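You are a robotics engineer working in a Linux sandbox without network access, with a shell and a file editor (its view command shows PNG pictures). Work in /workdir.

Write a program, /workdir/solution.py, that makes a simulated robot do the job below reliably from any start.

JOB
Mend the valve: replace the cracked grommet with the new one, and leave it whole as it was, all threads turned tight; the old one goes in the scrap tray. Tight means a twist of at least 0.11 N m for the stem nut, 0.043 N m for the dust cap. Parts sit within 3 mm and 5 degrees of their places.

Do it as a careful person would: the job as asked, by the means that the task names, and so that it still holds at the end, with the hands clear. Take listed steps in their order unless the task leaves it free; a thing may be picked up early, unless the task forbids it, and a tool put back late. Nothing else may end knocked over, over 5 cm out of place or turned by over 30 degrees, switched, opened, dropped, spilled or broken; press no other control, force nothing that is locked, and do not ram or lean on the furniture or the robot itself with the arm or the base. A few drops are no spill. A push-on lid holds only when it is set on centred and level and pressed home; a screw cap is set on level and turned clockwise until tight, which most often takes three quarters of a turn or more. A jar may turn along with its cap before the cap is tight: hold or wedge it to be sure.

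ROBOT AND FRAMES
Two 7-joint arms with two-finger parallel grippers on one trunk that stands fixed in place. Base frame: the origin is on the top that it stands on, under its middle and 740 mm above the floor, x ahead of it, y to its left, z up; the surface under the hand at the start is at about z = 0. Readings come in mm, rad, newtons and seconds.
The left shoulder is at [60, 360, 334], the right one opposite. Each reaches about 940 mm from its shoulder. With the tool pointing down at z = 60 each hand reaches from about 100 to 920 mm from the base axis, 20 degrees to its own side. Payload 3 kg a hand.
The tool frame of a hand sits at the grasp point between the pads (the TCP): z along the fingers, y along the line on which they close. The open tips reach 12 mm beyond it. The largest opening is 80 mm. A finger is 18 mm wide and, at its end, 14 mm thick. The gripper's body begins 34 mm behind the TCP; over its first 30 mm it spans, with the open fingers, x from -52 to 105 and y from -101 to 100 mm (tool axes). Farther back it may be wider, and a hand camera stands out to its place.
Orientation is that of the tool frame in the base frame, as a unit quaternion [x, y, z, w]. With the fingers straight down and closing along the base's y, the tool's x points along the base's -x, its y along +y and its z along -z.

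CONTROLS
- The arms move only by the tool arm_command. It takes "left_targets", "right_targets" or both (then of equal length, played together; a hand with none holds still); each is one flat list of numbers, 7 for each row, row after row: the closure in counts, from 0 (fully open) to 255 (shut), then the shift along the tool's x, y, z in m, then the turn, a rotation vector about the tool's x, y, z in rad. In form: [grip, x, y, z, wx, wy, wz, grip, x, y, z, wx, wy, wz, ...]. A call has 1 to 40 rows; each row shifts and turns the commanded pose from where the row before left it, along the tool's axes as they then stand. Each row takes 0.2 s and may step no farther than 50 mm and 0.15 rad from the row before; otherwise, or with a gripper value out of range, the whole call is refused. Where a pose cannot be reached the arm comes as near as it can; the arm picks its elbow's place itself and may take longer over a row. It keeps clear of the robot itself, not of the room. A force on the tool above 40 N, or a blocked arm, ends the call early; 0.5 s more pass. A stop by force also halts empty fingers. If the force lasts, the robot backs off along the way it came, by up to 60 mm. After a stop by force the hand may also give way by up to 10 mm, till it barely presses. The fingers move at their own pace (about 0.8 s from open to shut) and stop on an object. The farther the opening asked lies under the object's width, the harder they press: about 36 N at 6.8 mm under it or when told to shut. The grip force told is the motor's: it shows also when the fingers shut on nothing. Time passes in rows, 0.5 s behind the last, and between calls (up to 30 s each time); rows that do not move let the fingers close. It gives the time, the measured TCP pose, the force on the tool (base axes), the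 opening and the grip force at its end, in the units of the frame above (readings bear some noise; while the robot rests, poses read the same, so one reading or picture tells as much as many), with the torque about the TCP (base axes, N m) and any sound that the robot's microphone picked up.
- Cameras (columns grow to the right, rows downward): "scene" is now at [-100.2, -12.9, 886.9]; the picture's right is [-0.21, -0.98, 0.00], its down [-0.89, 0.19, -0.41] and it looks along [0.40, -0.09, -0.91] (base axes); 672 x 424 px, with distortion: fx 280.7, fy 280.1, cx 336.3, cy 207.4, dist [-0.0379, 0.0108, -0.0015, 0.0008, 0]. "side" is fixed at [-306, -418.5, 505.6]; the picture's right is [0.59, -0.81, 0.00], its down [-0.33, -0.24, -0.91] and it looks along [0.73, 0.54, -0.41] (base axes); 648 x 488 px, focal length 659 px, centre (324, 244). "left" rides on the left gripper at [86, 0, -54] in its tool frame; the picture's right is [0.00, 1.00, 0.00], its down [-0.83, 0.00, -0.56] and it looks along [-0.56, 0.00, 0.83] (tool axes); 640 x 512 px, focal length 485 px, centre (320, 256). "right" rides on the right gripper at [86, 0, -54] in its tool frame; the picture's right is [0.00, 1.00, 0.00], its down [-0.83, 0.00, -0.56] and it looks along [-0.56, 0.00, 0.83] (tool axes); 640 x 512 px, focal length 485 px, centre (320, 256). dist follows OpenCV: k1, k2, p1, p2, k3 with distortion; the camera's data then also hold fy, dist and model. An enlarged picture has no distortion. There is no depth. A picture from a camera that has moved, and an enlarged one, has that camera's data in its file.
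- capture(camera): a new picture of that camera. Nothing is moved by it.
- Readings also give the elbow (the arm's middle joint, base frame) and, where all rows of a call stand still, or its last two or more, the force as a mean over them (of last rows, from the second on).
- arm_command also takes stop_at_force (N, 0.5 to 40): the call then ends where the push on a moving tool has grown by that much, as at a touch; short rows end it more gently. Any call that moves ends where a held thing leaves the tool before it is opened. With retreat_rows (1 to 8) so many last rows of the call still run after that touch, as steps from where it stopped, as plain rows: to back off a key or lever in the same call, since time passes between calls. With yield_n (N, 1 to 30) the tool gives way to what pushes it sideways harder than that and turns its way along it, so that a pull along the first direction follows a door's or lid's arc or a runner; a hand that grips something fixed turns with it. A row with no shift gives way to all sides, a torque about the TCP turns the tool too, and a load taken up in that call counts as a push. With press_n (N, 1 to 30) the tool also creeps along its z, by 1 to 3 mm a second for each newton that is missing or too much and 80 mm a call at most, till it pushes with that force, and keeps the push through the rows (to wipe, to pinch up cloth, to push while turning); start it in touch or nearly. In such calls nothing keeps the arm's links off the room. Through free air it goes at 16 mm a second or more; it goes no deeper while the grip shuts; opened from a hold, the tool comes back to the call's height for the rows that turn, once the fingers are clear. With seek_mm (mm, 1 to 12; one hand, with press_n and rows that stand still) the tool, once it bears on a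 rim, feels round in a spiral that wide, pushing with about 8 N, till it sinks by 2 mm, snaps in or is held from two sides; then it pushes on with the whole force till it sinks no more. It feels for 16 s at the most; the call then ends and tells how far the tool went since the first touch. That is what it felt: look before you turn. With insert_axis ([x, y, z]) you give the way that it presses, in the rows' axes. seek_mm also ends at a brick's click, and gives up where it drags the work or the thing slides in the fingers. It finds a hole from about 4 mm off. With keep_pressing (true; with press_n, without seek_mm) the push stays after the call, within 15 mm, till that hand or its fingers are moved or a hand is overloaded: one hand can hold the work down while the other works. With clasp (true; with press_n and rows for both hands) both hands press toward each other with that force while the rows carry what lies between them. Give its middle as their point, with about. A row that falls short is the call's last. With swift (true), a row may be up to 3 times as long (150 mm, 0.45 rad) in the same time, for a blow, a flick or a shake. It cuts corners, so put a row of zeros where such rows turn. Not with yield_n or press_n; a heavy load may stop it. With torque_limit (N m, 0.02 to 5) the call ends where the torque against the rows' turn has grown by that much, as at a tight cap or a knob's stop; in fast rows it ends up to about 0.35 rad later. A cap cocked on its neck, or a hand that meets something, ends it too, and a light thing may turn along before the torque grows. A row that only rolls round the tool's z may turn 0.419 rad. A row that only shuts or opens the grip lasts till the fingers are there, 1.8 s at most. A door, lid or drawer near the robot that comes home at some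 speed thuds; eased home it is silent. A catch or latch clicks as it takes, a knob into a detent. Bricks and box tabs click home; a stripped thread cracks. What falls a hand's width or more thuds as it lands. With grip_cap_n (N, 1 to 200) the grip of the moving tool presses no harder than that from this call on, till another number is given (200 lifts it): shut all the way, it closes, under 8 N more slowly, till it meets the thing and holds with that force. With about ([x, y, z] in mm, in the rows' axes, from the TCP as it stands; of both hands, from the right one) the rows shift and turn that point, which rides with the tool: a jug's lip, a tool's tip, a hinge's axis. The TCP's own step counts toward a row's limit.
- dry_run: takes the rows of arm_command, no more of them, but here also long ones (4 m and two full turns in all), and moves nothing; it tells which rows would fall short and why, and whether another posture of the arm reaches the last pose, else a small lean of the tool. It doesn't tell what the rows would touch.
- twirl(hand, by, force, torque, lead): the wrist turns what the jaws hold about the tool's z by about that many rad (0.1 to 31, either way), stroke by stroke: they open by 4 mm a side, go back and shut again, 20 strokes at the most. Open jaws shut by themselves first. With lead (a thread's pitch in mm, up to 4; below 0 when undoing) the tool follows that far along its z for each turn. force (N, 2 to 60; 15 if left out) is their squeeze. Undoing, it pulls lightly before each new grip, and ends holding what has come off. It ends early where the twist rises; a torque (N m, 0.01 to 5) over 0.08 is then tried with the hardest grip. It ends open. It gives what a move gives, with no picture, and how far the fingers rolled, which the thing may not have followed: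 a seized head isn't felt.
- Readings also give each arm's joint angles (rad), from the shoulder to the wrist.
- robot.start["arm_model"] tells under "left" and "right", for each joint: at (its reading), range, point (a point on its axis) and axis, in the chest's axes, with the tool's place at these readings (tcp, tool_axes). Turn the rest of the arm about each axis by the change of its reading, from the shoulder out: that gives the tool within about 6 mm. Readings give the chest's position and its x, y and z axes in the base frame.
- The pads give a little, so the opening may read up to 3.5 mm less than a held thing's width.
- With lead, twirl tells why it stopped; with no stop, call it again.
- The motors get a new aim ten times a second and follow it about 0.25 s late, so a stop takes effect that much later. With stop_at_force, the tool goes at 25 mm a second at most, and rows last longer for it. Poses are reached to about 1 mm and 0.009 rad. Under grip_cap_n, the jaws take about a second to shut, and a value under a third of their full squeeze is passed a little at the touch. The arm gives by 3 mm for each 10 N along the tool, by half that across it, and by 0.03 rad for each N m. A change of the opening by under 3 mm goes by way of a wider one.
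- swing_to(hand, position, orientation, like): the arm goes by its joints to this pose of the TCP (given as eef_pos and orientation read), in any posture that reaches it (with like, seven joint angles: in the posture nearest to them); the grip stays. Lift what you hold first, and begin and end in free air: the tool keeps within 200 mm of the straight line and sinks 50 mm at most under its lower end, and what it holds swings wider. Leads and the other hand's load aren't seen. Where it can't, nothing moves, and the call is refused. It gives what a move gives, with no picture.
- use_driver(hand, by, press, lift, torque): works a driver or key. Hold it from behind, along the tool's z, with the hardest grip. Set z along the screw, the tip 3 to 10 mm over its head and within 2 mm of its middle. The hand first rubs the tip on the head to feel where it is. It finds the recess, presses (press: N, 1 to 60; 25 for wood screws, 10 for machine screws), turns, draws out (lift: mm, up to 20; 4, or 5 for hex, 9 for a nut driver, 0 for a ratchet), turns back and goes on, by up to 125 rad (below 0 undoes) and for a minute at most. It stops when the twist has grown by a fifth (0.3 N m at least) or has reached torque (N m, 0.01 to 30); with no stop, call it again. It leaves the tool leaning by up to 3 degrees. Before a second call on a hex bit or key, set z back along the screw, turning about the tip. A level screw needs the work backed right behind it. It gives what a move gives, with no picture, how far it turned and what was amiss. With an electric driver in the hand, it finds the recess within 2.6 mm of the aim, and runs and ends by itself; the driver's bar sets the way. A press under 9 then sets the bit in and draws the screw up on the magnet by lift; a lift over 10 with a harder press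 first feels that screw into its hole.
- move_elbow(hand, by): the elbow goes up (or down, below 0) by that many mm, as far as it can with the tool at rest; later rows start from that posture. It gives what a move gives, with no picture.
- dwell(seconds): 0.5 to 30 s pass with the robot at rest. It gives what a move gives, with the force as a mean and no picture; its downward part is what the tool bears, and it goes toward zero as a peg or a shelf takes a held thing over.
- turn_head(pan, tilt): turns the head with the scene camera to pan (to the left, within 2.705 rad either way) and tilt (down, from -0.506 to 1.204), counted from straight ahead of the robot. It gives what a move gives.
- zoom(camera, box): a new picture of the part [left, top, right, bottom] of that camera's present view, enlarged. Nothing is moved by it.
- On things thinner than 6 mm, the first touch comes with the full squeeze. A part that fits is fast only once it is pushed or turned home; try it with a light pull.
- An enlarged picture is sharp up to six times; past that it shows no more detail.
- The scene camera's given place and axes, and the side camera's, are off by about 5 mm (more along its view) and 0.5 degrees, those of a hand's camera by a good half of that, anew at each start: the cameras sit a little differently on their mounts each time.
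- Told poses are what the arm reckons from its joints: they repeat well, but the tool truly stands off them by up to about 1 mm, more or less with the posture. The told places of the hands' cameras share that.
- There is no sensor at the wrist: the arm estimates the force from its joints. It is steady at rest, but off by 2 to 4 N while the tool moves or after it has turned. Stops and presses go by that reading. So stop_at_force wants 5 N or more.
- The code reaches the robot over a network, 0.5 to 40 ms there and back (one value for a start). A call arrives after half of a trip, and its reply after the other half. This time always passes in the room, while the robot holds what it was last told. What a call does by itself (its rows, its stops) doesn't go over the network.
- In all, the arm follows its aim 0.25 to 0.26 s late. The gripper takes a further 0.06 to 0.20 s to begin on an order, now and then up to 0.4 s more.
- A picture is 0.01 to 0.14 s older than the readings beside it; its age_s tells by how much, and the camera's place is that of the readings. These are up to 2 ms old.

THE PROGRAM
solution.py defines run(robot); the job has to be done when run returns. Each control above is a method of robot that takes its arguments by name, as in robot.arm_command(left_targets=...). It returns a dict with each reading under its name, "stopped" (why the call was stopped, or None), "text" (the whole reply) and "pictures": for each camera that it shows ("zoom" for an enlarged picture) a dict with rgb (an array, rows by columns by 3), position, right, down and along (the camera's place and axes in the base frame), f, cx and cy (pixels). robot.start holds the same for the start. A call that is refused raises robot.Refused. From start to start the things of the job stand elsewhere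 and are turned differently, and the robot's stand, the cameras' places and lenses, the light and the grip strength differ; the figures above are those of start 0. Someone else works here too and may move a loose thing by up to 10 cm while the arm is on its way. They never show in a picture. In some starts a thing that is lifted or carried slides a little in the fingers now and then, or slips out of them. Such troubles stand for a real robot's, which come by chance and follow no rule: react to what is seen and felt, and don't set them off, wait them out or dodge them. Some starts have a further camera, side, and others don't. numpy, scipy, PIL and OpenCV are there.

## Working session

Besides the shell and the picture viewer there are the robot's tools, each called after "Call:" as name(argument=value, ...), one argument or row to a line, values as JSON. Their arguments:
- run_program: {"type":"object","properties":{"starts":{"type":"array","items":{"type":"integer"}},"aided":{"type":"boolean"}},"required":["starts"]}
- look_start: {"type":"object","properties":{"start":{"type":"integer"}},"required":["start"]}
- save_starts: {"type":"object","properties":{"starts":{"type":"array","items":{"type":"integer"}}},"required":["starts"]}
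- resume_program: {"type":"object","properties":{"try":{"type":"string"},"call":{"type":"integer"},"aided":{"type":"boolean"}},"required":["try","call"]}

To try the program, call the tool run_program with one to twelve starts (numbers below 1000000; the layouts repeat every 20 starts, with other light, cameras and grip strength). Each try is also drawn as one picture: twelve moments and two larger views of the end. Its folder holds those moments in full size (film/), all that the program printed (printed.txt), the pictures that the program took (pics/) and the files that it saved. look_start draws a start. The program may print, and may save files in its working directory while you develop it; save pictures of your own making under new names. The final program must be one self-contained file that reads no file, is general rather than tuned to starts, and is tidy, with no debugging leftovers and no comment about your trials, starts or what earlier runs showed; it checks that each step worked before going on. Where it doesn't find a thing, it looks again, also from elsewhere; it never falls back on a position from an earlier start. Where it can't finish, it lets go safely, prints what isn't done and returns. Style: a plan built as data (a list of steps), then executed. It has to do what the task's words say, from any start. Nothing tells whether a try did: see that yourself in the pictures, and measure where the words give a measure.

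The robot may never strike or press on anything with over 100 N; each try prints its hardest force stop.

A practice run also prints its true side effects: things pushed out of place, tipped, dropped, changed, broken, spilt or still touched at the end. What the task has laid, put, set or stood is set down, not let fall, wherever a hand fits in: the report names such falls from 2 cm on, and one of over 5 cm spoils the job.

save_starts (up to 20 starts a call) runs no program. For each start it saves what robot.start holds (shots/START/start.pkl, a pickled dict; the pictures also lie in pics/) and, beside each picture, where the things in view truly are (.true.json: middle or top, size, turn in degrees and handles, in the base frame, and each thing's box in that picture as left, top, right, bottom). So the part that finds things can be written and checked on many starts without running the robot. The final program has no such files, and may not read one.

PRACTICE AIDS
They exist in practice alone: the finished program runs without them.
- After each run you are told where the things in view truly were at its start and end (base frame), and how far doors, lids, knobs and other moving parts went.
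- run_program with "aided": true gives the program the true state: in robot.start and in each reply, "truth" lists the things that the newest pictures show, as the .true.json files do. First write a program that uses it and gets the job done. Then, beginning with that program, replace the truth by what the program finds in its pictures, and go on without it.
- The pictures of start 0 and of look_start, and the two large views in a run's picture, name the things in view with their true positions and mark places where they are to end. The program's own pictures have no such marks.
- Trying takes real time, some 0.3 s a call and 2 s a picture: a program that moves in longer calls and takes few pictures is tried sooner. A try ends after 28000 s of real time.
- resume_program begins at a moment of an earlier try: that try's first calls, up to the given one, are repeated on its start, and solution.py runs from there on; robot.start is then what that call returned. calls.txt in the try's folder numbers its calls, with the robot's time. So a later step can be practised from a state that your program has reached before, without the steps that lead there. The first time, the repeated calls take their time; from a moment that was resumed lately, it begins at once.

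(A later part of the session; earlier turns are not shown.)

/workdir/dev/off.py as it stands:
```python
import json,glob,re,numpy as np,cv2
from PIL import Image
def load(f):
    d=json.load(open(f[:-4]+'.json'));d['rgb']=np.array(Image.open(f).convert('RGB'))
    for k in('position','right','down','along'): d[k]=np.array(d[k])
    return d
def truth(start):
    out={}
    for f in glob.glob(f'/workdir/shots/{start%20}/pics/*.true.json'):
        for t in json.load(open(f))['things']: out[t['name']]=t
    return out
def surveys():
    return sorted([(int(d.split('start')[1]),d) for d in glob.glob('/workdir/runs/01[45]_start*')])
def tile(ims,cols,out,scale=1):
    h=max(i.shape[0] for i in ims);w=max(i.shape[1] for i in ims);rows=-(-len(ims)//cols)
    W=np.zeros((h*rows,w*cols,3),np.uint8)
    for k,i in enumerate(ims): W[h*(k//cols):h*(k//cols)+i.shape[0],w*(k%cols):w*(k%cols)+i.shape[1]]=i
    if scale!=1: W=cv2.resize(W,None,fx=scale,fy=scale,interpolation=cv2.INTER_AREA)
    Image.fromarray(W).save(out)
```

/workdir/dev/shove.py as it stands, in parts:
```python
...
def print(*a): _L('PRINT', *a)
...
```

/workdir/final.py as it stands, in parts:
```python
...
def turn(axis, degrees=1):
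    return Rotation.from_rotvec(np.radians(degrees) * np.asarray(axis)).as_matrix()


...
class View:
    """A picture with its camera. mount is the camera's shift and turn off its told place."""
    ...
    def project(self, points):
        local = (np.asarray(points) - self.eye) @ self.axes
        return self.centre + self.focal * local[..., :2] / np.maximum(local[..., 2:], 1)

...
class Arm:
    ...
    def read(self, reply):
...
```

View /workdir/pics/a.png

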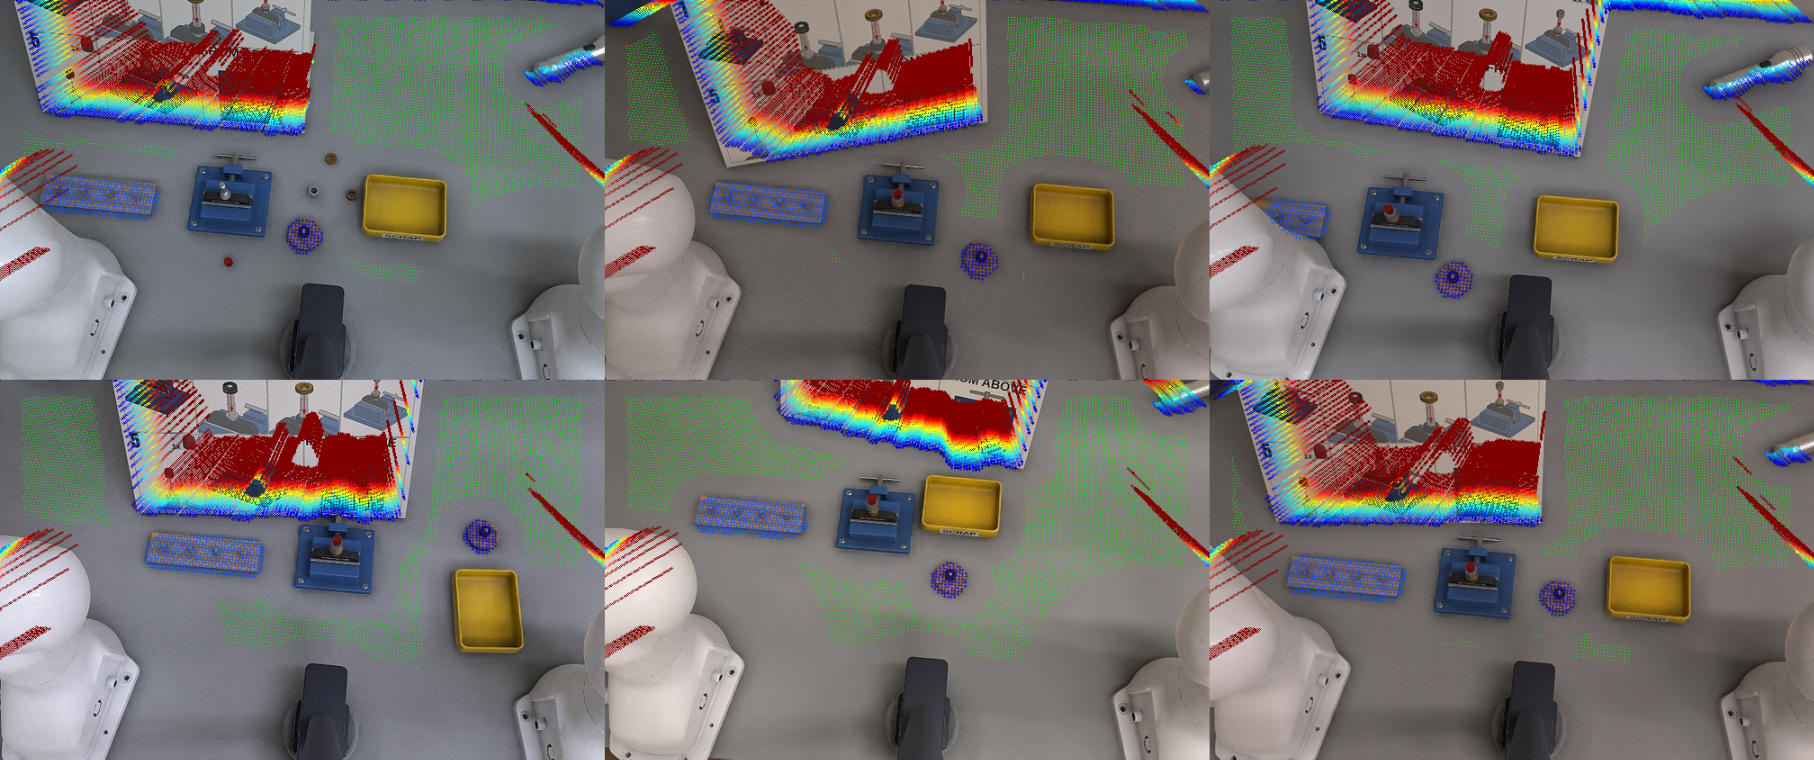

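```bash
cd /workdir && python3 - <<'P'
import sys;sys.path.insert(0,'dev')
from off import *
exec(open('final.py').read())
for s in (0,2,6):
    t=truth(s);print({k:t['leaflet'][k] for k in t['leaflet'] if k!='box'},t.get('torch',{}).get('size'),t.get('oil can',{}).get('size'))
ims=[]
for s in (206,229):
    f=f'shots/{s}/pics/000_side.png';v=View(load(f));t=truth(s)['leaflet'];c=np.array(t['centre']);A=turn(Z,t['yaw']+90);m=v.rgb.copy()
    w,d=sorted(t['size'][:2])[::-1]
    q=v.project(np.array([[-d/2,-w/2,0],[-d/2,w/2,0],[-d/2+266/1.8,w/2,266],[-d/2+266/1.8,-w/2,266],[d/2,-w/2,0],[-d/2,-w/2,0],[-d/2+266/1.8,-w/2,266]])@A.T+c*[1,1,0])
    cv2.polylines(m,[np.int32(q)],False,(255,0,0));ims.append(m)
tile(ims,2,'pics/b.png')
P
```

```text
{'name': 'leaflet', 'centre': [472.0, 152.0, 133.0], 'size': [420.0, 193.0, 265.0], 'yaw': -99.0, 'tilt': 0, 'foot_top_z': [0.0, 265.0]} None None
{'name': 'leaflet', 'centre': [429.0, 261.0, 133.0], 'size': [420.0, 193.0, 265.0], 'yaw': -90.0, 'tilt': 0, 'foot_top_z': [0.0, 265.0]} None [186.0, 78.0, 186.0]
{'name': 'leaflet', 'centre': [420.0, 112.0, 133.0], 'size': [420.0, 193.0, 265.0], 'yaw': -86.0, 'tilt': 0, 'foot_top_z': [0.0, 265.0]} [167.0, 44.0, 44.0] None
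```

```bash
cd /workdir && cat src/a_head.py src/b_see.py
```

```text
"""Mend the valve in the vise: swap its cracked grommet for the new one.

One arm strips the stem, parks the good parts on the table, lays the old grommet in the
scrap tray and builds the valve up again. Lengths are in mm, angles in degrees, forces in N.
"""
from collections import defaultdict
from contextlib import suppress
from dataclasses import dataclass, field, replace
from functools import cached_property
from itertools import chain, groupby, islice, product

import cv2
import numpy as np
from scipy.ndimage import map_coordinates
from scipy.optimize import least_squares, minimize
from scipy.spatial.transform import Rotation


class Trouble(Exception):
    """A step did not work out; it may be tried again."""


# ---------------------------------------------------------------- the things of the job

@dataclass(frozen=True)
class Part:
    name: str
    colour: str
    rings: tuple          # its outline from the underside up: (radius, height, corners)
    bores: tuple          # radius of the hole in its underside and in its top
    width: float          # between the pads
    seat: float           # height of its underside on the whole valve
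    hold: float           # the TCP grips it this far over its underside
    pitch: float = 0      # of its thread
    thread: float = 0     # from where its thread takes down to its seat
    spread: float = 0     # how far its faces force the jaws apart once it is tight

    @property
    def height(self):
        return self.rings[-1][1]

    @property
    def has_flats(self):
        return self.rings[-1][2] != ROUND


ROUND = 48
GROMMET = ((8.0, 0, ROUND), (8.5, 1, ROUND), (8.5, 7, ROUND), (8.0, 8, ROUND))
OLD = Part("cracked grommet", "brown", GROMMET, (4.9, 4.9), width=17, seat=58, hold=12)
NEW = Part("new grommet", "black", GROMMET, (4.9, 4.9), width=17, seat=58, hold=12)
WASHER = Part("seat washer", "gold", ((9.5, 0, ROUND), (9.5, 3.3, ROUND), (9.0, 4, ROUND)),
              (4.95, 4.95), width=19, seat=66, hold=10.5)
NUT = Part("stem nut", "grey", ((7.5, 0, ROUND), (8.66, 4, 6), (8.66, 15, 6)),
           (4.9, 4.9), width=15, seat=70, hold=15, pitch=1.05, thread=7, spread=0.9)
CAP = Part("dust cap", "red", ((6.3, 0, ROUND), (6.35, 9, ROUND), (5.2, 13, ROUND)),
           (3.9, 0), width=12, seat=90, hold=13, pitch=0.8, thread=3, spread=0.35)

STEM_TOP, JAW_TOP = 100, 38
# Plate, jaws, valve body, spindle, its bearing and its handle: from x to x, half width and height, round the stem.
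VISE = ((-40, 60, 57, 10), (-29, 29, 36, JAW_TOP), (-6, 6, 34, 50),
        (29, 80, 4, 26), (46, 58, 13, 32), (74, 80, 32, 25))
TRAY_SIZE, TRAY_RIM, TRAY_FLOOR = (120, 90), 28, 4
BOARD, PEG_SHOULDER, PEG_TOP = 10, 16, 26
TIP = 12                  # the finger tips reach this far beyond the TCP
TRAVEL = 128              # a TCP this high carries a part over everything on the bench
X, Y, Z = np.eye(3)


# ---------------------------------------------------------------- geometry

def turn(axis, degrees=1):
    return Rotation.from_rotvec(np.radians(degrees) * np.asarray(axis)).as_matrix()


def wrap(degrees, period=360):
    return (degrees + period / 2) % period - period / 2


def heading(vector):
    return np.degrees(np.arctan2(vector[1], vector[0]))


def at_height(point, z):
    return np.array([point[0], point[1], z], float)


def apart(a, b):
    """The distance between two points as seen from above."""
    return np.linalg.norm(np.asarray(a)[..., :2] - np.asarray(b)[..., :2], axis=-1)


def ring(radius, z, corners=ROUND):
    angles = np.arange(corners) * 2 * np.pi / corners
    return np.stack([radius * np.cos(angles), radius * np.sin(angles), np.full(corners, float(z))], 1)


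def slab(back, front, half, z):
    """Points all over a level rectangle."""
    xs, ys = (np.linspace(low, high, int((high - low) / 4) + 2) for low, high in ((back, front), (-half, half)))
    return np.array([(x, y, z) for x in xs for y in ys])


@dataclass
class Stance:
    """A pose of the tool: pointing down, turned by yaw, and then leaning by a rotation vector."""
    point: np.ndarray
    yaw: float
    lean: np.ndarray = field(default_factory=lambda: np.zeros(3))

    @property
    def axes(self):
        return turn(self.lean) @ turn(Z, self.yaw) @ turn(Y, 180)

    def raised(self, by):
        return replace(self, point=self.point + by * Z)

    def leaning(self, degrees):
        """The stance, leaning about the line on which the fingers close."""
        return replace(self, lean=degrees * turn(Z, self.yaw) @ Y)

    def toward(self, other, share):
        return Stance(*(a + share * (b - a) for a, b in zip(vars(self).values(), vars(other).values())))


@dataclass
class Pose:
    """Where a part is: its middle, and its axes (z from underside to top, y across two flats)."""
    middle: np.ndarray
    axes: np.ndarray
    score: float = 0.0

    @property
    def tilt(self):
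        return np.degrees(np.arccos(np.clip(self.axes[2, 2], -1, 1)))

    @property
    def spin(self):
        return heading(self.axes[:, 1]) - 90


def standing(part, point, floor, spin=0):
    return Pose(at_height(point, floor + part.height / 2), turn(Z, spin))


def spins(part):
    return range(0, 60, 10) if part.has_flats else (0,)


def depth(part, axes):
    """How far the part's lowest point lies under its middle."""
    return -min((ring(radius, z - part.height / 2, corners) @ axes[2]).min() for radius, z, corners in part.rings)


def floor_under(part, pose):
    return pose.middle[2] - depth(part, pose.axes)


def level_ways(part):
    """The axes of all the ways in which a part can lie on a level floor."""
    upright = [turn(Z, spin) @ turn(Y, over) for spin in spins(part) for over in ((0, 180) if part.pitch else (0,))]
    return upright + [turn(Z, way) @ turn(X, 90) for way in range(0, 360 if part.pitch else 180, 15)]


def leaning_ways(part):
    """The axes of ways in which it can lean on something."""
    return [turn(Z, way) @ turn(Y, tilt) @ turn(Z, spin) for way in range(0, 360, 30)
            for tilt in ((30, 60, 120, 150) if part.pitch else (30, 60)) for spin in spins(part)[::2]]


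# ---------------------------------------------------------------- pictures

def disc(size):
    return cv2.getStructuringElement(cv2.MORPH_ELLIPSE, (size, size))


def blobs(mask, least=1):
    """The pixels (column, row) of each patch of a mask, the largest first."""
    count, labels, stats, _ = cv2.connectedComponentsWithStats(mask.astype(np.uint8))
    order = sorted(range(1, count), key=lambda k: -stats[k, cv2.CC_STAT_AREA])
    return [np.argwhere(labels == k)[:, ::-1] for k in order if stats[k, cv2.CC_STAT_AREA] >= least]


class View:
    """A picture with its camera. mount is the camera's shift and turn off its told place."""

    def __init__(self, picture, mount=np.zeros(6)):
        told = np.array([picture["right"], picture["down"], picture["along"]], float).T
        self.picture = picture
        self.rgb = picture["rgb"]
        self.eye = np.asarray(picture["position"]) + told @ mount[:3]
        self.axes = told @ turn(mount[3:])
        self.focal = picture["f"]
        self.centre = np.array([picture["cx"], picture["cy"]]) - 0.5
        self.size = np.array(self.rgb.shape[1::-1])

    def project(self, points):
        local = (np.asarray(points) - self.eye) @ self.axes
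        return self.centre + self.focal * local[..., :2] / np.maximum(local[..., 2:], 1)

    def ground(self, pixels, z):
        """The points at height z that these pixels show."""
        flat = (np.asarray(pixels) - self.centre) / self.focal
        rays = flat @ self.axes[:, :2].T + self.axes[:, 2]
        return self.eye + rays * (z - self.eye[2]) / rays[..., 2:]

    def scale(self, point):
        """Pixels to the millimetre at that point."""
        return self.focal / np.linalg.norm(point - self.eye)

    def sample(self, mask, points):
        """The mask's value where the points show; nothing outside the picture."""
        pixels = np.moveaxis(self.project(points), -1, 0)
        return map_coordinates(mask.astype(np.uint8), pixels[::-1], order=0) > 0

    @cached_property
    def colours(self):
        """A mask for each colour of the job, with the grey of the table as the white balance."""
        rgb = cv2.GaussianBlur(self.rgb.astype(np.float32), (0, 0), 1.0) + 1
        value = rgb.max(2)
        dull = (rgb.min(2) > 0.75 * value) & (value > 0.8 * value.mean())
        grey = np.median(rgb[dull], 0) if dull.mean() > 0.03 else np.full(3, value.mean(), np.float32)
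        hue, saturation, value = cv2.split(cv2.cvtColor(rgb / grey, cv2.COLOR_RGB2HSV))

        def tint(middle, half, least):
            return (np.abs(wrap(hue - middle)) < half) & (saturation > least) & (value > 0.15)

        return {"red": tint(0, 12, 0.55), "brown": tint(18, 12, 0.35) & (value < 1.1),
                "wood": tint(28, 9, 0.35) & (value > 0.6), "gold": tint(43, 9, 0.55),
                "yellow": tint(48, 9, 0.7), "blue": tint(215, 25, 0.4),
                "black": (value < 0.5) & (saturation * value < 0.1),
                "grey": (saturation < 0.3) & (value > 0.3), "vivid": saturation * value > 0.2}

    @cached_property
    def slopes(self):
        """For each pixel: its edge's strength, and that times the cosine and sine of twice its direction."""
        smooth = cv2.GaussianBlur(np.sqrt(self.rgb.astype(np.float32) + 4), (0, 0), 1.2)
        across, down = cv2.Sobel(smooth, -1, 1, 0), cv2.Sobel(smooth, -1, 0, 1)
        return [part.sum(2) for part in (across ** 2 + down ** 2, across ** 2 - down ** 2, 2 * across * down)]

    def edges(self, blur):
        """The directions of the edges, faint ones counting like strong ones."""
        strength, cosine, sine = self.slopes
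        norm = cv2.dilate(strength, np.ones((5, 5))) + 12 * np.median(strength) + 0.05
        return cv2.GaussianBlur(np.dstack([cosine / norm, sine / norm]), (0, 0), max(blur, 0.7))

    @cached_property
    def bare(self):
        """The bare table: the largest patch without colour or edges."""
        strength = self.slopes[0]
        plain = (strength < max(1.5, 12 * np.median(strength))) & self.colours["grey"] & ~self.colours["vivid"]
        mask = np.zeros(plain.shape, np.uint8)
        for patch in blobs(cv2.erode(plain.astype(np.uint8), disc(7)))[:1]:
            mask[patch[:, 1], patch[:, 0]] = 1
        return cv2.dilate(mask, disc(11)) > 0


# ---------------------------------------------------------------- finding parts by their edges

def outline(view, part, pose):
    """The closed lines that a part shows: its silhouette first, then the end that faces the camera."""
    def drawn(radius, z, corners=ROUND):
        return view.project(pose.middle + ring(radius, z - part.height / 2, corners) @ pose.axes.T)

    points = np.concatenate([drawn(*each) for each in part.rings])
    lines = [points[cv2.convexHull(points.astype(np.float32), returnPoints=False).ravel()]]
    toward = view.eye - pose.middle
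    facing = pose.axes[:, 2] @ toward / np.linalg.norm(toward)
    if abs(facing) > 0.15:
        end = -1 if facing > 0 else 0
        lines.append(drawn(*part.rings[end]))
        if part.bores[end]:
            lines.append(drawn(part.bores[end], part.rings[end][1]))
    return lines


def stencil(view, part, pose):
    """Pixels along the outline, and the weights with which the edges there count toward a match."""
    pixels, steps = [], []
    for line in outline(view, part, pose):
        line = np.append(line, line[:1], 0) @ [1, 1j]
        way = np.append(0, np.cumsum(np.abs(np.diff(line))))
        even = np.interp(np.linspace(0, way[-1], 161), way, line)
        pixels.append((even[1:] + even[:-1]) / 2)
        steps.append(np.diff(even))
    pixels, steps = np.concatenate(pixels), np.concatenate(steps)
    weights = -steps ** 2 / (np.abs(steps) + 1e-9) / np.abs(steps).sum()
    return np.stack([pixels.real, pixels.imag], 1), np.stack([weights.real, weights.imag], 1)


def agreement(view, edges, part, pose):
    pixels, weights = stencil(view, part, pose)
    return sum(map_coordinates(edges[..., k], pixels.T[::-1], order=1) @ weights[:, k] for k in (0, 1))


def slide(view, edges, part, pose, reach):
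    """Shift a pose, level and by up to reach, to where its outline meets the most edges."""
    pixels, weights = stencil(view, part, pose)
    pixels = np.rint(pixels).astype(int)
    corner = pixels.min(0)
    size = pixels.max(0) - corner + 1
    pattern = np.zeros((size[1], size[0], 2), np.float32)
    np.add.at(pattern, (pixels[:, 1] - corner[1], pixels[:, 0] - corner[0]), weights)
    margin = int(reach * view.scale(pose.middle)) + 1
    cut = np.float32([[1, 0, margin - corner[0]], [0, 1, margin - corner[1]]])
    window = cv2.warpAffine(edges, cut, tuple(int(side) for side in size + 2 * margin))
    _, score, _, best = cv2.minMaxLoc(cv2.matchTemplate(window, pattern, cv2.TM_CCORR))
    return Pose(view.ground(view.project(pose.middle) + best - margin, pose.middle[2]), pose.axes, score)


def polish(views, part, pose, shifts, turns=()):
    """The pose near the given one that fits all views best, free to shift along and turn about the given axes."""
    def moved(by):
        swing = sum((5 * amount * axis for amount, axis in zip(by[len(shifts):], turns)), np.zeros(3))
        return Pose(pose.middle + by[:len(shifts)] @ np.array(shifts), turn(swing) @ pose.axes)

    def misfit(by, edges):
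        return -np.mean([agreement(view, each, part, moved(by)) for view, each in zip(views, edges)])

    count = len(shifts) + len(turns)
    by = np.zeros(count)
    for blur, step in ((0.3, 0.6), (0.12, 0.25)):
        edges = [view.edges(blur * view.scale(pose.middle)) for view in views]
        options = {"initial_simplex": by + step * np.eye(count + 1, count), "xatol": 0.02, "fatol": 1e-3}
        best = minimize(misfit, by, (edges,), method="Nelder-Mead", options=options)
        by = best.x
    found = moved(by)
    found.score = -best.fun
    return found


def tinted(view, part, pose):
    """The share of the part's silhouette that has its colour."""
    inside = np.zeros(view.rgb.shape[:2], np.uint8)
    cv2.fillConvexPoly(inside, np.rint(outline(view, part, pose)[0]).astype(np.int32), 1)
    return (view.colours[part.colour] & (inside > 0)).sum() / max(inside.sum(), 1)


def recognise(view, part, guesses, reach, shifts=(X, Y), turns=(), least=0.22):
    """The pose of the part near one of the guesses, or None if the picture does not show it there."""
    edges = view.edges(0.35 * view.scale(guesses[0].middle))
    rough = sorted((slide(view, edges, part, guess, reach) for guess in guesses), key=lambda pose: -pose.score)
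    likely = islice((pose for pose in rough if tinted(view, part, pose) > 0.3), 3)
    found = [polish([view], part, pose, shifts, (*turns, Z) if part.has_flats or 45 < pose.tilt < 135 else turns)
             for pose in likely]
    return max((pose for pose in found if pose.score > least), key=lambda pose: pose.score, default=None)


def triangulate(views, part, sightings):
    """The pose of a part that was sighted in two views, or None if they do not both show it well."""
    if apart(views[0].eye, views[1].eye) < 40:
        return None
    rays = np.array([sightings[0].middle - views[0].eye, views[1].eye - sightings[1].middle]).T
    middle = views[0].eye + rays[:, 0] * np.linalg.lstsq(rays, views[1].eye - views[0].eye, rcond=None)[0][0]
    edges = [view.edges(0.35 * view.scale(middle)) for view in views]

    def best(ways, turns):
        guesses = sorted((Pose(middle, axes) for axes in ways),
                         key=lambda pose: -sum(slide(*each, part, pose, 2).score for each in zip(views, edges)))
        pose = max((polish(views, part, pose, (X, Y, Z), turns) for pose in guesses[:3]), key=lambda pose: pose.score)
        return replace(pose, score=np.mean([polish([view], part, pose, (X, Y)).score for view in views]))

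    level, leaning = best(level_ways(part), (Z,)), best(leaning_ways(part), (X, Y, Z))
    pose = leaning if leaning.score > level.score + 0.04 else level
    floor = floor_under(part, pose)
    if floor < 2:
        pose.middle[2] -= floor
    return pose if pose.score > 0.39 and floor > -5 else None


# ---------------------------------------------------------------- finding the large things

def find_valve(view):
    """The stem's axis: a red cap over a blue vise that has bare table round it, unlike its printed pictures."""
    def likeness(point):
        vise = np.concatenate([ring(radius, 20) for radius in (30, 38, 46)]) + at_height(point, 0)
        round_it = np.concatenate([ring(radius, 0) for radius in (85, 95)]) + at_height(point, 0)
        return view.sample(view.colours["blue"], vise).mean() * view.sample(view.bare, round_it).mean()

    caps = [view.ground(patch.mean(0), CAP.seat + CAP.height / 2) for patch in blobs(view.colours["red"], 12)]
    best = max(caps, key=likeness, default=None)
    return best if best is not None and likeness(best) > 0.25 else None


def find_vise(view, valve):
    """Points all over the top of the vise, turned so that its plate covers the most blue and runs along its edges."""
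    foot, plate = at_height(valve, 0), slab(*VISE[0])
    yaw = max(range(0, 360, 3), key=lambda yaw: view.sample(view.colours["blue"], foot + plate @ turn(Z, yaw).T).mean())
    around = foot + (plate * [1.15, 1.15, 1]) @ turn(Z, yaw).T
    around = np.concatenate([around + [x, y, 0] for x, y in product(range(-2, 2), repeat=2)])
    edge = cv2.minAreaRect(around[view.sample(view.colours["blue"], around), :2].astype(np.float32))[2]
    return foot + np.concatenate([slab(*box) for box in VISE]) @ turn(Z, yaw + np.clip(wrap(edge - yaw, 90), -6, 6)).T


def find_block(view):
    """The middle of the small round wooden block on whose peg the new grommet waits."""
    def likeness(point):
        def share(mask, radius, z):
            return view.sample(mask, at_height(point, 0) + ring(radius, z)).mean()

        wood = view.colours["wood"]
        if share(view.bare, 40, 0) == 0 or share(wood, 6, PEG_SHOULDER + NEW.height) > 0.5:
            return 0
        return share(wood, 19, BOARD) - share(wood, 40, 0)

    woods = [view.ground(cv2.minEnclosingCircle(patch)[0], BOARD) for patch in blobs(view.colours["wood"], 100)]
    best = max(woods, key=likeness, default=None)
    return best if best is not None and likeness(best) > 0.7 else None


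def find_tray(view):
    """The middle of the yellow tray and its axes, x along its length; the score is the share of it in view."""
    for patch in blobs(cv2.morphologyEx(view.colours["yellow"].astype(np.uint8), cv2.MORPH_OPEN, disc(3)), 300)[:1]:
        middle, size, angle = cv2.minAreaRect(view.ground(patch, TRAY_RIM)[:, :2].astype(np.float32))
        share = min(max(size) / TRAY_SIZE[0], min(size) / TRAY_SIZE[1])
        if share > 0.35:
            return Pose(at_height(middle, TRAY_FLOOR), turn(Z, angle if size[0] > size[1] else angle + 90), share)
    return None
```

```bash
cd /workdir && cat src/c_arm.py
```

```text
# ---------------------------------------------------------------- the robot

class Camera:
    def __init__(self, robot, name):
        self.robot, self.name = robot, name
        self.first = robot.start["pictures"][name]
        self.mount = np.zeros(6)

    def view(self, picture):
        return View(picture, self.mount)

    def capture(self):
        return self.view(self.robot.capture(camera=self.name)["pictures"][self.name])

    def zoom(self, local, half):
        """An enlarged picture, half wide to each side of a point that is given in the camera's axes."""
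        whole = View(self.first)
        size = whole.size * np.clip(2 * half * whole.focal / local[2] / whole.size[0], 1 / 6, 1)
        corner = np.clip(whole.centre + whole.focal * local[:2] / local[2] - size / 2, 0, whole.size - size)
        box = [int(round(edge)) for edge in (*corner, *(corner + size))]
        return self.view(self.robot.zoom(camera=self.name, box=box)["pictures"]["zoom"])


class HandCamera(Camera):
    """Its place is reckoned from the tool's pose, so that what it finds and where the hand goes agree."""

    def __init__(self, arm):
        super().__init__(arm.robot, arm.side)
        first = View(self.first)
        self.arm, self.eye, self.axes = arm, (first.eye - arm.point) @ arm.axes, arm.axes.T @ first.axes

    def view(self, picture):
        right, down, along = (self.arm.axes @ self.axes).T
        position = self.arm.point + self.arm.axes @ self.eye
        return super().view(dict(picture, position=position, right=right, down=down, along=along))

    def look(self, point, half=40):
        return self.zoom(((point - self.arm.point) @ self.arm.axes - self.eye) @ self.axes, half)


class Arm:
    WRIST = 135             # how far the wrist is turned to either side of its middle
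    HAND = 207              # from the wrist to the TCP
    NEAREST, FARTHEST = 295, 780

    def __init__(self, robot, side):
        self.robot, self.side = robot, side
        self.sense = 1 if side == "right" else -1
        self.shoulder = np.add(robot.start["arm_model"][side]["point"][0], robot.start["chest position"])
        self.read(robot.start)
        self.opening, self.easy_joints = self.width, self.joints
        self.camera = HandCamera(self)

    def read(self, reply):
        self.point = np.array(reply[f"{self.side}_eef_pos"], float)
        self.axes = Rotation.from_quat(reply[f"{self.side}_orientation"]).as_matrix()
        self.joints = np.array(reply[f"{self.side}_joint angles"])
        self.width = reply[f"{self.side}_width"]
        self.stopped = reply["stopped"]
        middle = self.mid_yaw(self.point)
        self.yaw = middle + wrap(heading(self.axes[:, 1]) - 90 - middle)
        lean = Rotation.from_matrix(self.axes @ Stance(self.point, self.yaw).axes.T).as_rotvec(degrees=True)
        self.stance = Stance(self.point, self.yaw, lean)

    # ---- what it reaches

    def ease(self, point):
        """How far a point lies within the ring that this arm works in."""
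        distance = apart(point, self.shoulder)
        return np.minimum(distance - self.NEAREST, self.FARTHEST - distance)

    def mid_yaw(self, point):
        """The tool's yaw over this point when the wrist is in the middle of its range."""
        return heading(point - self.shoulder) + 45 * self.sense

    def yaws(self, point, base=None, period=15):
        """The yaws base + n * period that the wrist can take over this point, the nearest first."""
        middle = self.mid_yaw(point)
        every = middle + wrap((self.yaw if base is None else base) - middle, period) + period * np.arange(-24, 25)
        return sorted(every[np.abs(every - middle) <= self.WRIST], key=lambda yaw: abs(yaw - self.yaw))

    @staticmethod
    def closest(point):
        """How near to the shoulder the bent elbow brings an upright tool at this point's height."""
        return 88 + np.sqrt(max(0, 232 ** 2 - (point[2] - 127) ** 2))

    def at(self, point, yaw):
        """The tool at this point: upright, or leaning outward where the elbow cannot bend far enough."""
        distance = apart(point, self.shoulder)
        lean = np.degrees(np.arcsin(np.clip((self.closest(point) - distance) / self.HAND, 0, 0.5)))
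        return Stance(point, yaw, lean * np.cross(Z, point - self.shoulder) / distance)

    def over(self, stance):
        return self.at(at_height(stance.point, max(stance.point[2], TRAVEL)), stance.yaw)

    def reaches(self, *stances):
        """Whether the arm gets from here over the first stance and then through all of them."""
        if any(apart(each.point - self.HAND * each.axes[:, 2], self.shoulder) < self.closest(each.point) - 3 for each in stances):
            return False
        way = [self.stance, self.over(self.stance), self.over(stances[0]), *stances]
        rows = [row for start, goal in zip(way, way[1:]) for row in self.line(goal, 150, 45, start)]
        return "fall short" not in self.robot.dry_run(**self.targets(rows))["text"]

    def sector(self, *points):
        """The ends of the widest range of yaws through which the tool can turn at all these points."""
        def free(yaw):
            return self.reaches(*(Stance(point, yaw) for point in points))

        runs = [list(yaws) for good, yaws in groupby(sorted(self.yaws(points[0], period=10)), free) if good]
        widest = max(runs, key=len, default=[0])
        if widest[-1] - widest[0] < 70:
            raise Trouble("the hand has no room to turn")
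        return np.array([widest[0] + 4, widest[-1] - 4])

    # ---- rows

    def row(self, shift=(0, 0, 0), swing=(0, 0, 0)):
        return [[round(255 * max(0, 1 - self.opening / 80)), *(np.asarray(shift) / 1000), *swing]]

    def jaws(self, opening):
        self.opening = opening
        return self.row()

    def rise(self, distance):
        return self.row(np.round(distance * Z @ self.axes, 1))

    def roll(self, degrees):
        """Rows that turn the tool on the spot, anticlockwise as seen from above."""
        count = int(np.ceil(abs(degrees) / 23))
        return self.row(swing=(0, 0, -np.radians(degrees) / max(count, 1))) * count

    def line(self, goal, step, swing=8, start=None):
        """Rows that take the tool straight to a stance; their shifts count in tenths of a millimetre."""
        start = start or self.stance
        turning = abs(goal.yaw - start.yaw) + np.linalg.norm(goal.lean - start.lean)
        count = int(max(np.linalg.norm(goal.point - start.point) / step, turning / swing)) + 1
        rows, point, axes = [], start.point, start.axes
        for following in (start.toward(goal, k / count) for k in range(1, count + 1)):
            shift = np.round((following.point - point) @ axes, 1)
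            rows += self.row(shift, Rotation.from_matrix(axes.T @ following.axes).as_rotvec())
            point, axes = point + axes @ shift, following.axes
        return rows

    def targets(self, rows):
        return {f"{self.side}_targets": [float(number) for row in rows for number in row]}

    # ---- moves

    def send(self, rows, **options):
        """Play rows; tells whether all were played. A stop that was not asked for is trouble."""
        for first in range(0, len(rows), 40):
            self.read(self.robot.arm_command(**self.targets(rows[first:first + 40]), **options))
            if self.stopped and "stop_at_force" not in options:
                raise Trouble(self.stopped)
            if self.stopped:
                return False
        return True

    def move(self, goal, step=40):
        self.send(self.line(goal, step))

    def settle(self, goal, step=40, within=0.7):
        """Move, and take up what the arm fell short by."""
        for _ in range(3):
            self.move(goal, step)
            short = np.linalg.norm(goal.point - self.point)
            if not within < short < 12:
                break
        if short > 3:
            raise Trouble(f"the {self.side} arm does not reach {np.round(goal.point)}")

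    def feel(self, goal, step=0.5, force=5):
        """Creep toward a stance; tells whether something was touched on the way."""
        return not self.send(self.line(goal, step), stop_at_force=force)

    def grip(self, squeeze):
        self.send(self.jaws(0), grip_cap_n=squeeze)

    def lift(self, z=TRAVEL):
        if self.point[2] < z - 5:
            self.move(self.at(at_height(self.point, z), self.yaw), step=25)

    def rest(self):
        """Stand aside, high up and out of the head camera's view; first draw back from the wall ahead."""
        place = at_height(self.shoulder + [370, -140 * self.sense, 0], 380)
        if np.linalg.norm(place - self.point) > 20:
            self.lift(270)
            self.move(self.at(np.array([min(self.point[0], place[0]), self.point[1], place[2]]), self.yaw))
            self.move(Stance(place, self.mid_yaw(place)))

    def swivel(self, angle):
        """Turn the shoulder against the upper arm (rad), in steps so small that the tool stays where it is."""
        count = int(abs(angle) / 0.35) + 1
        pose = {"position": self.point.tolist(), "orientation": Rotation.from_matrix(self.axes).as_quat().tolist()}
        with suppress(self.robot.Refused):
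            for _ in range(count):
                like = self.joints + np.array([1, 0, -1, 0, 0, 0, 0]) * angle / count
                self.read(self.robot.swing_to(hand=self.side, like=like.tolist(), **pose))

    def make_way(self, point):
        """Turn the shoulder's narrow side to a point close by, where the other hand is to work."""
        angle = -np.radians(heading(point - self.shoulder)) - self.joints[0]
        if apart(point, self.shoulder) < 300 and abs(angle) > 0.2:
            self.swivel(angle)


class Bench:
    """How high things stand on the table and where it is free, as far as the head camera shows it."""
    STEP = 5
    SLOPE, TALLEST = 1.8, 280

    def __init__(self, view, valve, block, arms):
        xs, ys = np.arange(-40, 800, self.STEP), np.arange(-520, 620, self.STEP)
        grid = np.stack([*np.meshgrid(xs, ys, indexing="ij"), np.zeros((len(xs), len(ys)))], -1)

        def distance(mask):
            return self.STEP * cv2.distanceTransform((~mask).astype(np.uint8), cv2.DIST_L2, 5)

        def large(mask):
            return distance(distance(~mask) > 17) < 17

        def shows(colour, z=0):
            return view.sample(view.colours[colour], grid + z * Z)

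        off_robot = np.min([apart(grid, Z) - 110] + [apart(grid, arm.shoulder) - 225 for arm in arms], 0)
        bare = view.sample(view.bare, grid)
        vise = (distance(shows("blue")) < 37) & (apart(grid, valve) < 85)
        known = (off_robot < 0) | vise | (distance(shows("wood") | shows("yellow")) < 17)
        other = large((distance(bare) > self.STEP) & ~known)
        # What is not known is taken to rise like the leaflet, steeply from its near foot.
        behind = np.zeros(bare.shape)
        for k in range(len(xs)):
            behind[k] = ~bare[k] * (behind[k - 1] + self.STEP * other[k])
        height = behind / (1 / self.SLOPE + (grid[..., 0] - view.eye[0]) / view.eye[2])
        self.tall = (grid + (view.eye - grid) * height[..., None] / view.eye[2])[other & (height < self.TALLEST)]

        boards = grid[large(distance(distance(shows("wood", BOARD)) > 17) > 12)]
        boards[:, 2] = PEG_TOP if block is None else np.where(apart(boards, block) < 40, BOARD, PEG_TOP)
        self.tops = np.concatenate([self.tall, boards])

        room = distance(~bare)
        free = (room > 37) & (off_robot > 0) & (grid[..., 0] > 110)
        cramped = np.maximum(120 - distance(other), 0) + 2 * np.maximum(60 - off_robot, 0)
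        self.free, self.room, self.cramped = grid[free], room[free], cramped[free]

    def is_built_on(self, point):
        return np.any((apart(self.tall, point) < self.STEP) & (self.tall[:, 2] > 30))


def tip_depth(stance):
    """How far the lowest corner of the finger tips lies under the TCP."""
    return np.abs(stance.axes[2]) @ [9, 27, TIP]


def clearance(tops, stance, opening):
    """The least distance between the gripper and the tops of the things round it."""
    half = opening / 2
    # Fingers, body, camera and wrist as boxes in the tool's axes: two corners in x and |y|, and the end in z.
    boxes = [((-9, half), (9, half + 15), TIP), ((-10, half), (10, half + 19), 2), ((-11, half), (11, half + 25), -9),
             ((-25, 0), (25, 103), -34), ((-54, 0), (112, 20), -43), ((-48, 0), (48, 103), -95), ((-80, 0), (80, 80), -130)]
    local = (tops[apart(tops, stance.point) < 300] - stance.point) @ stance.axes
    flat = np.stack([local[:, 0], np.abs(local[:, 1])], 1)
    return min(np.hypot(apart(flat, np.clip(flat, low, high)), np.maximum(local[:, 2] - end, 0)).min(initial=99)
               for low, high, end in boxes)
```

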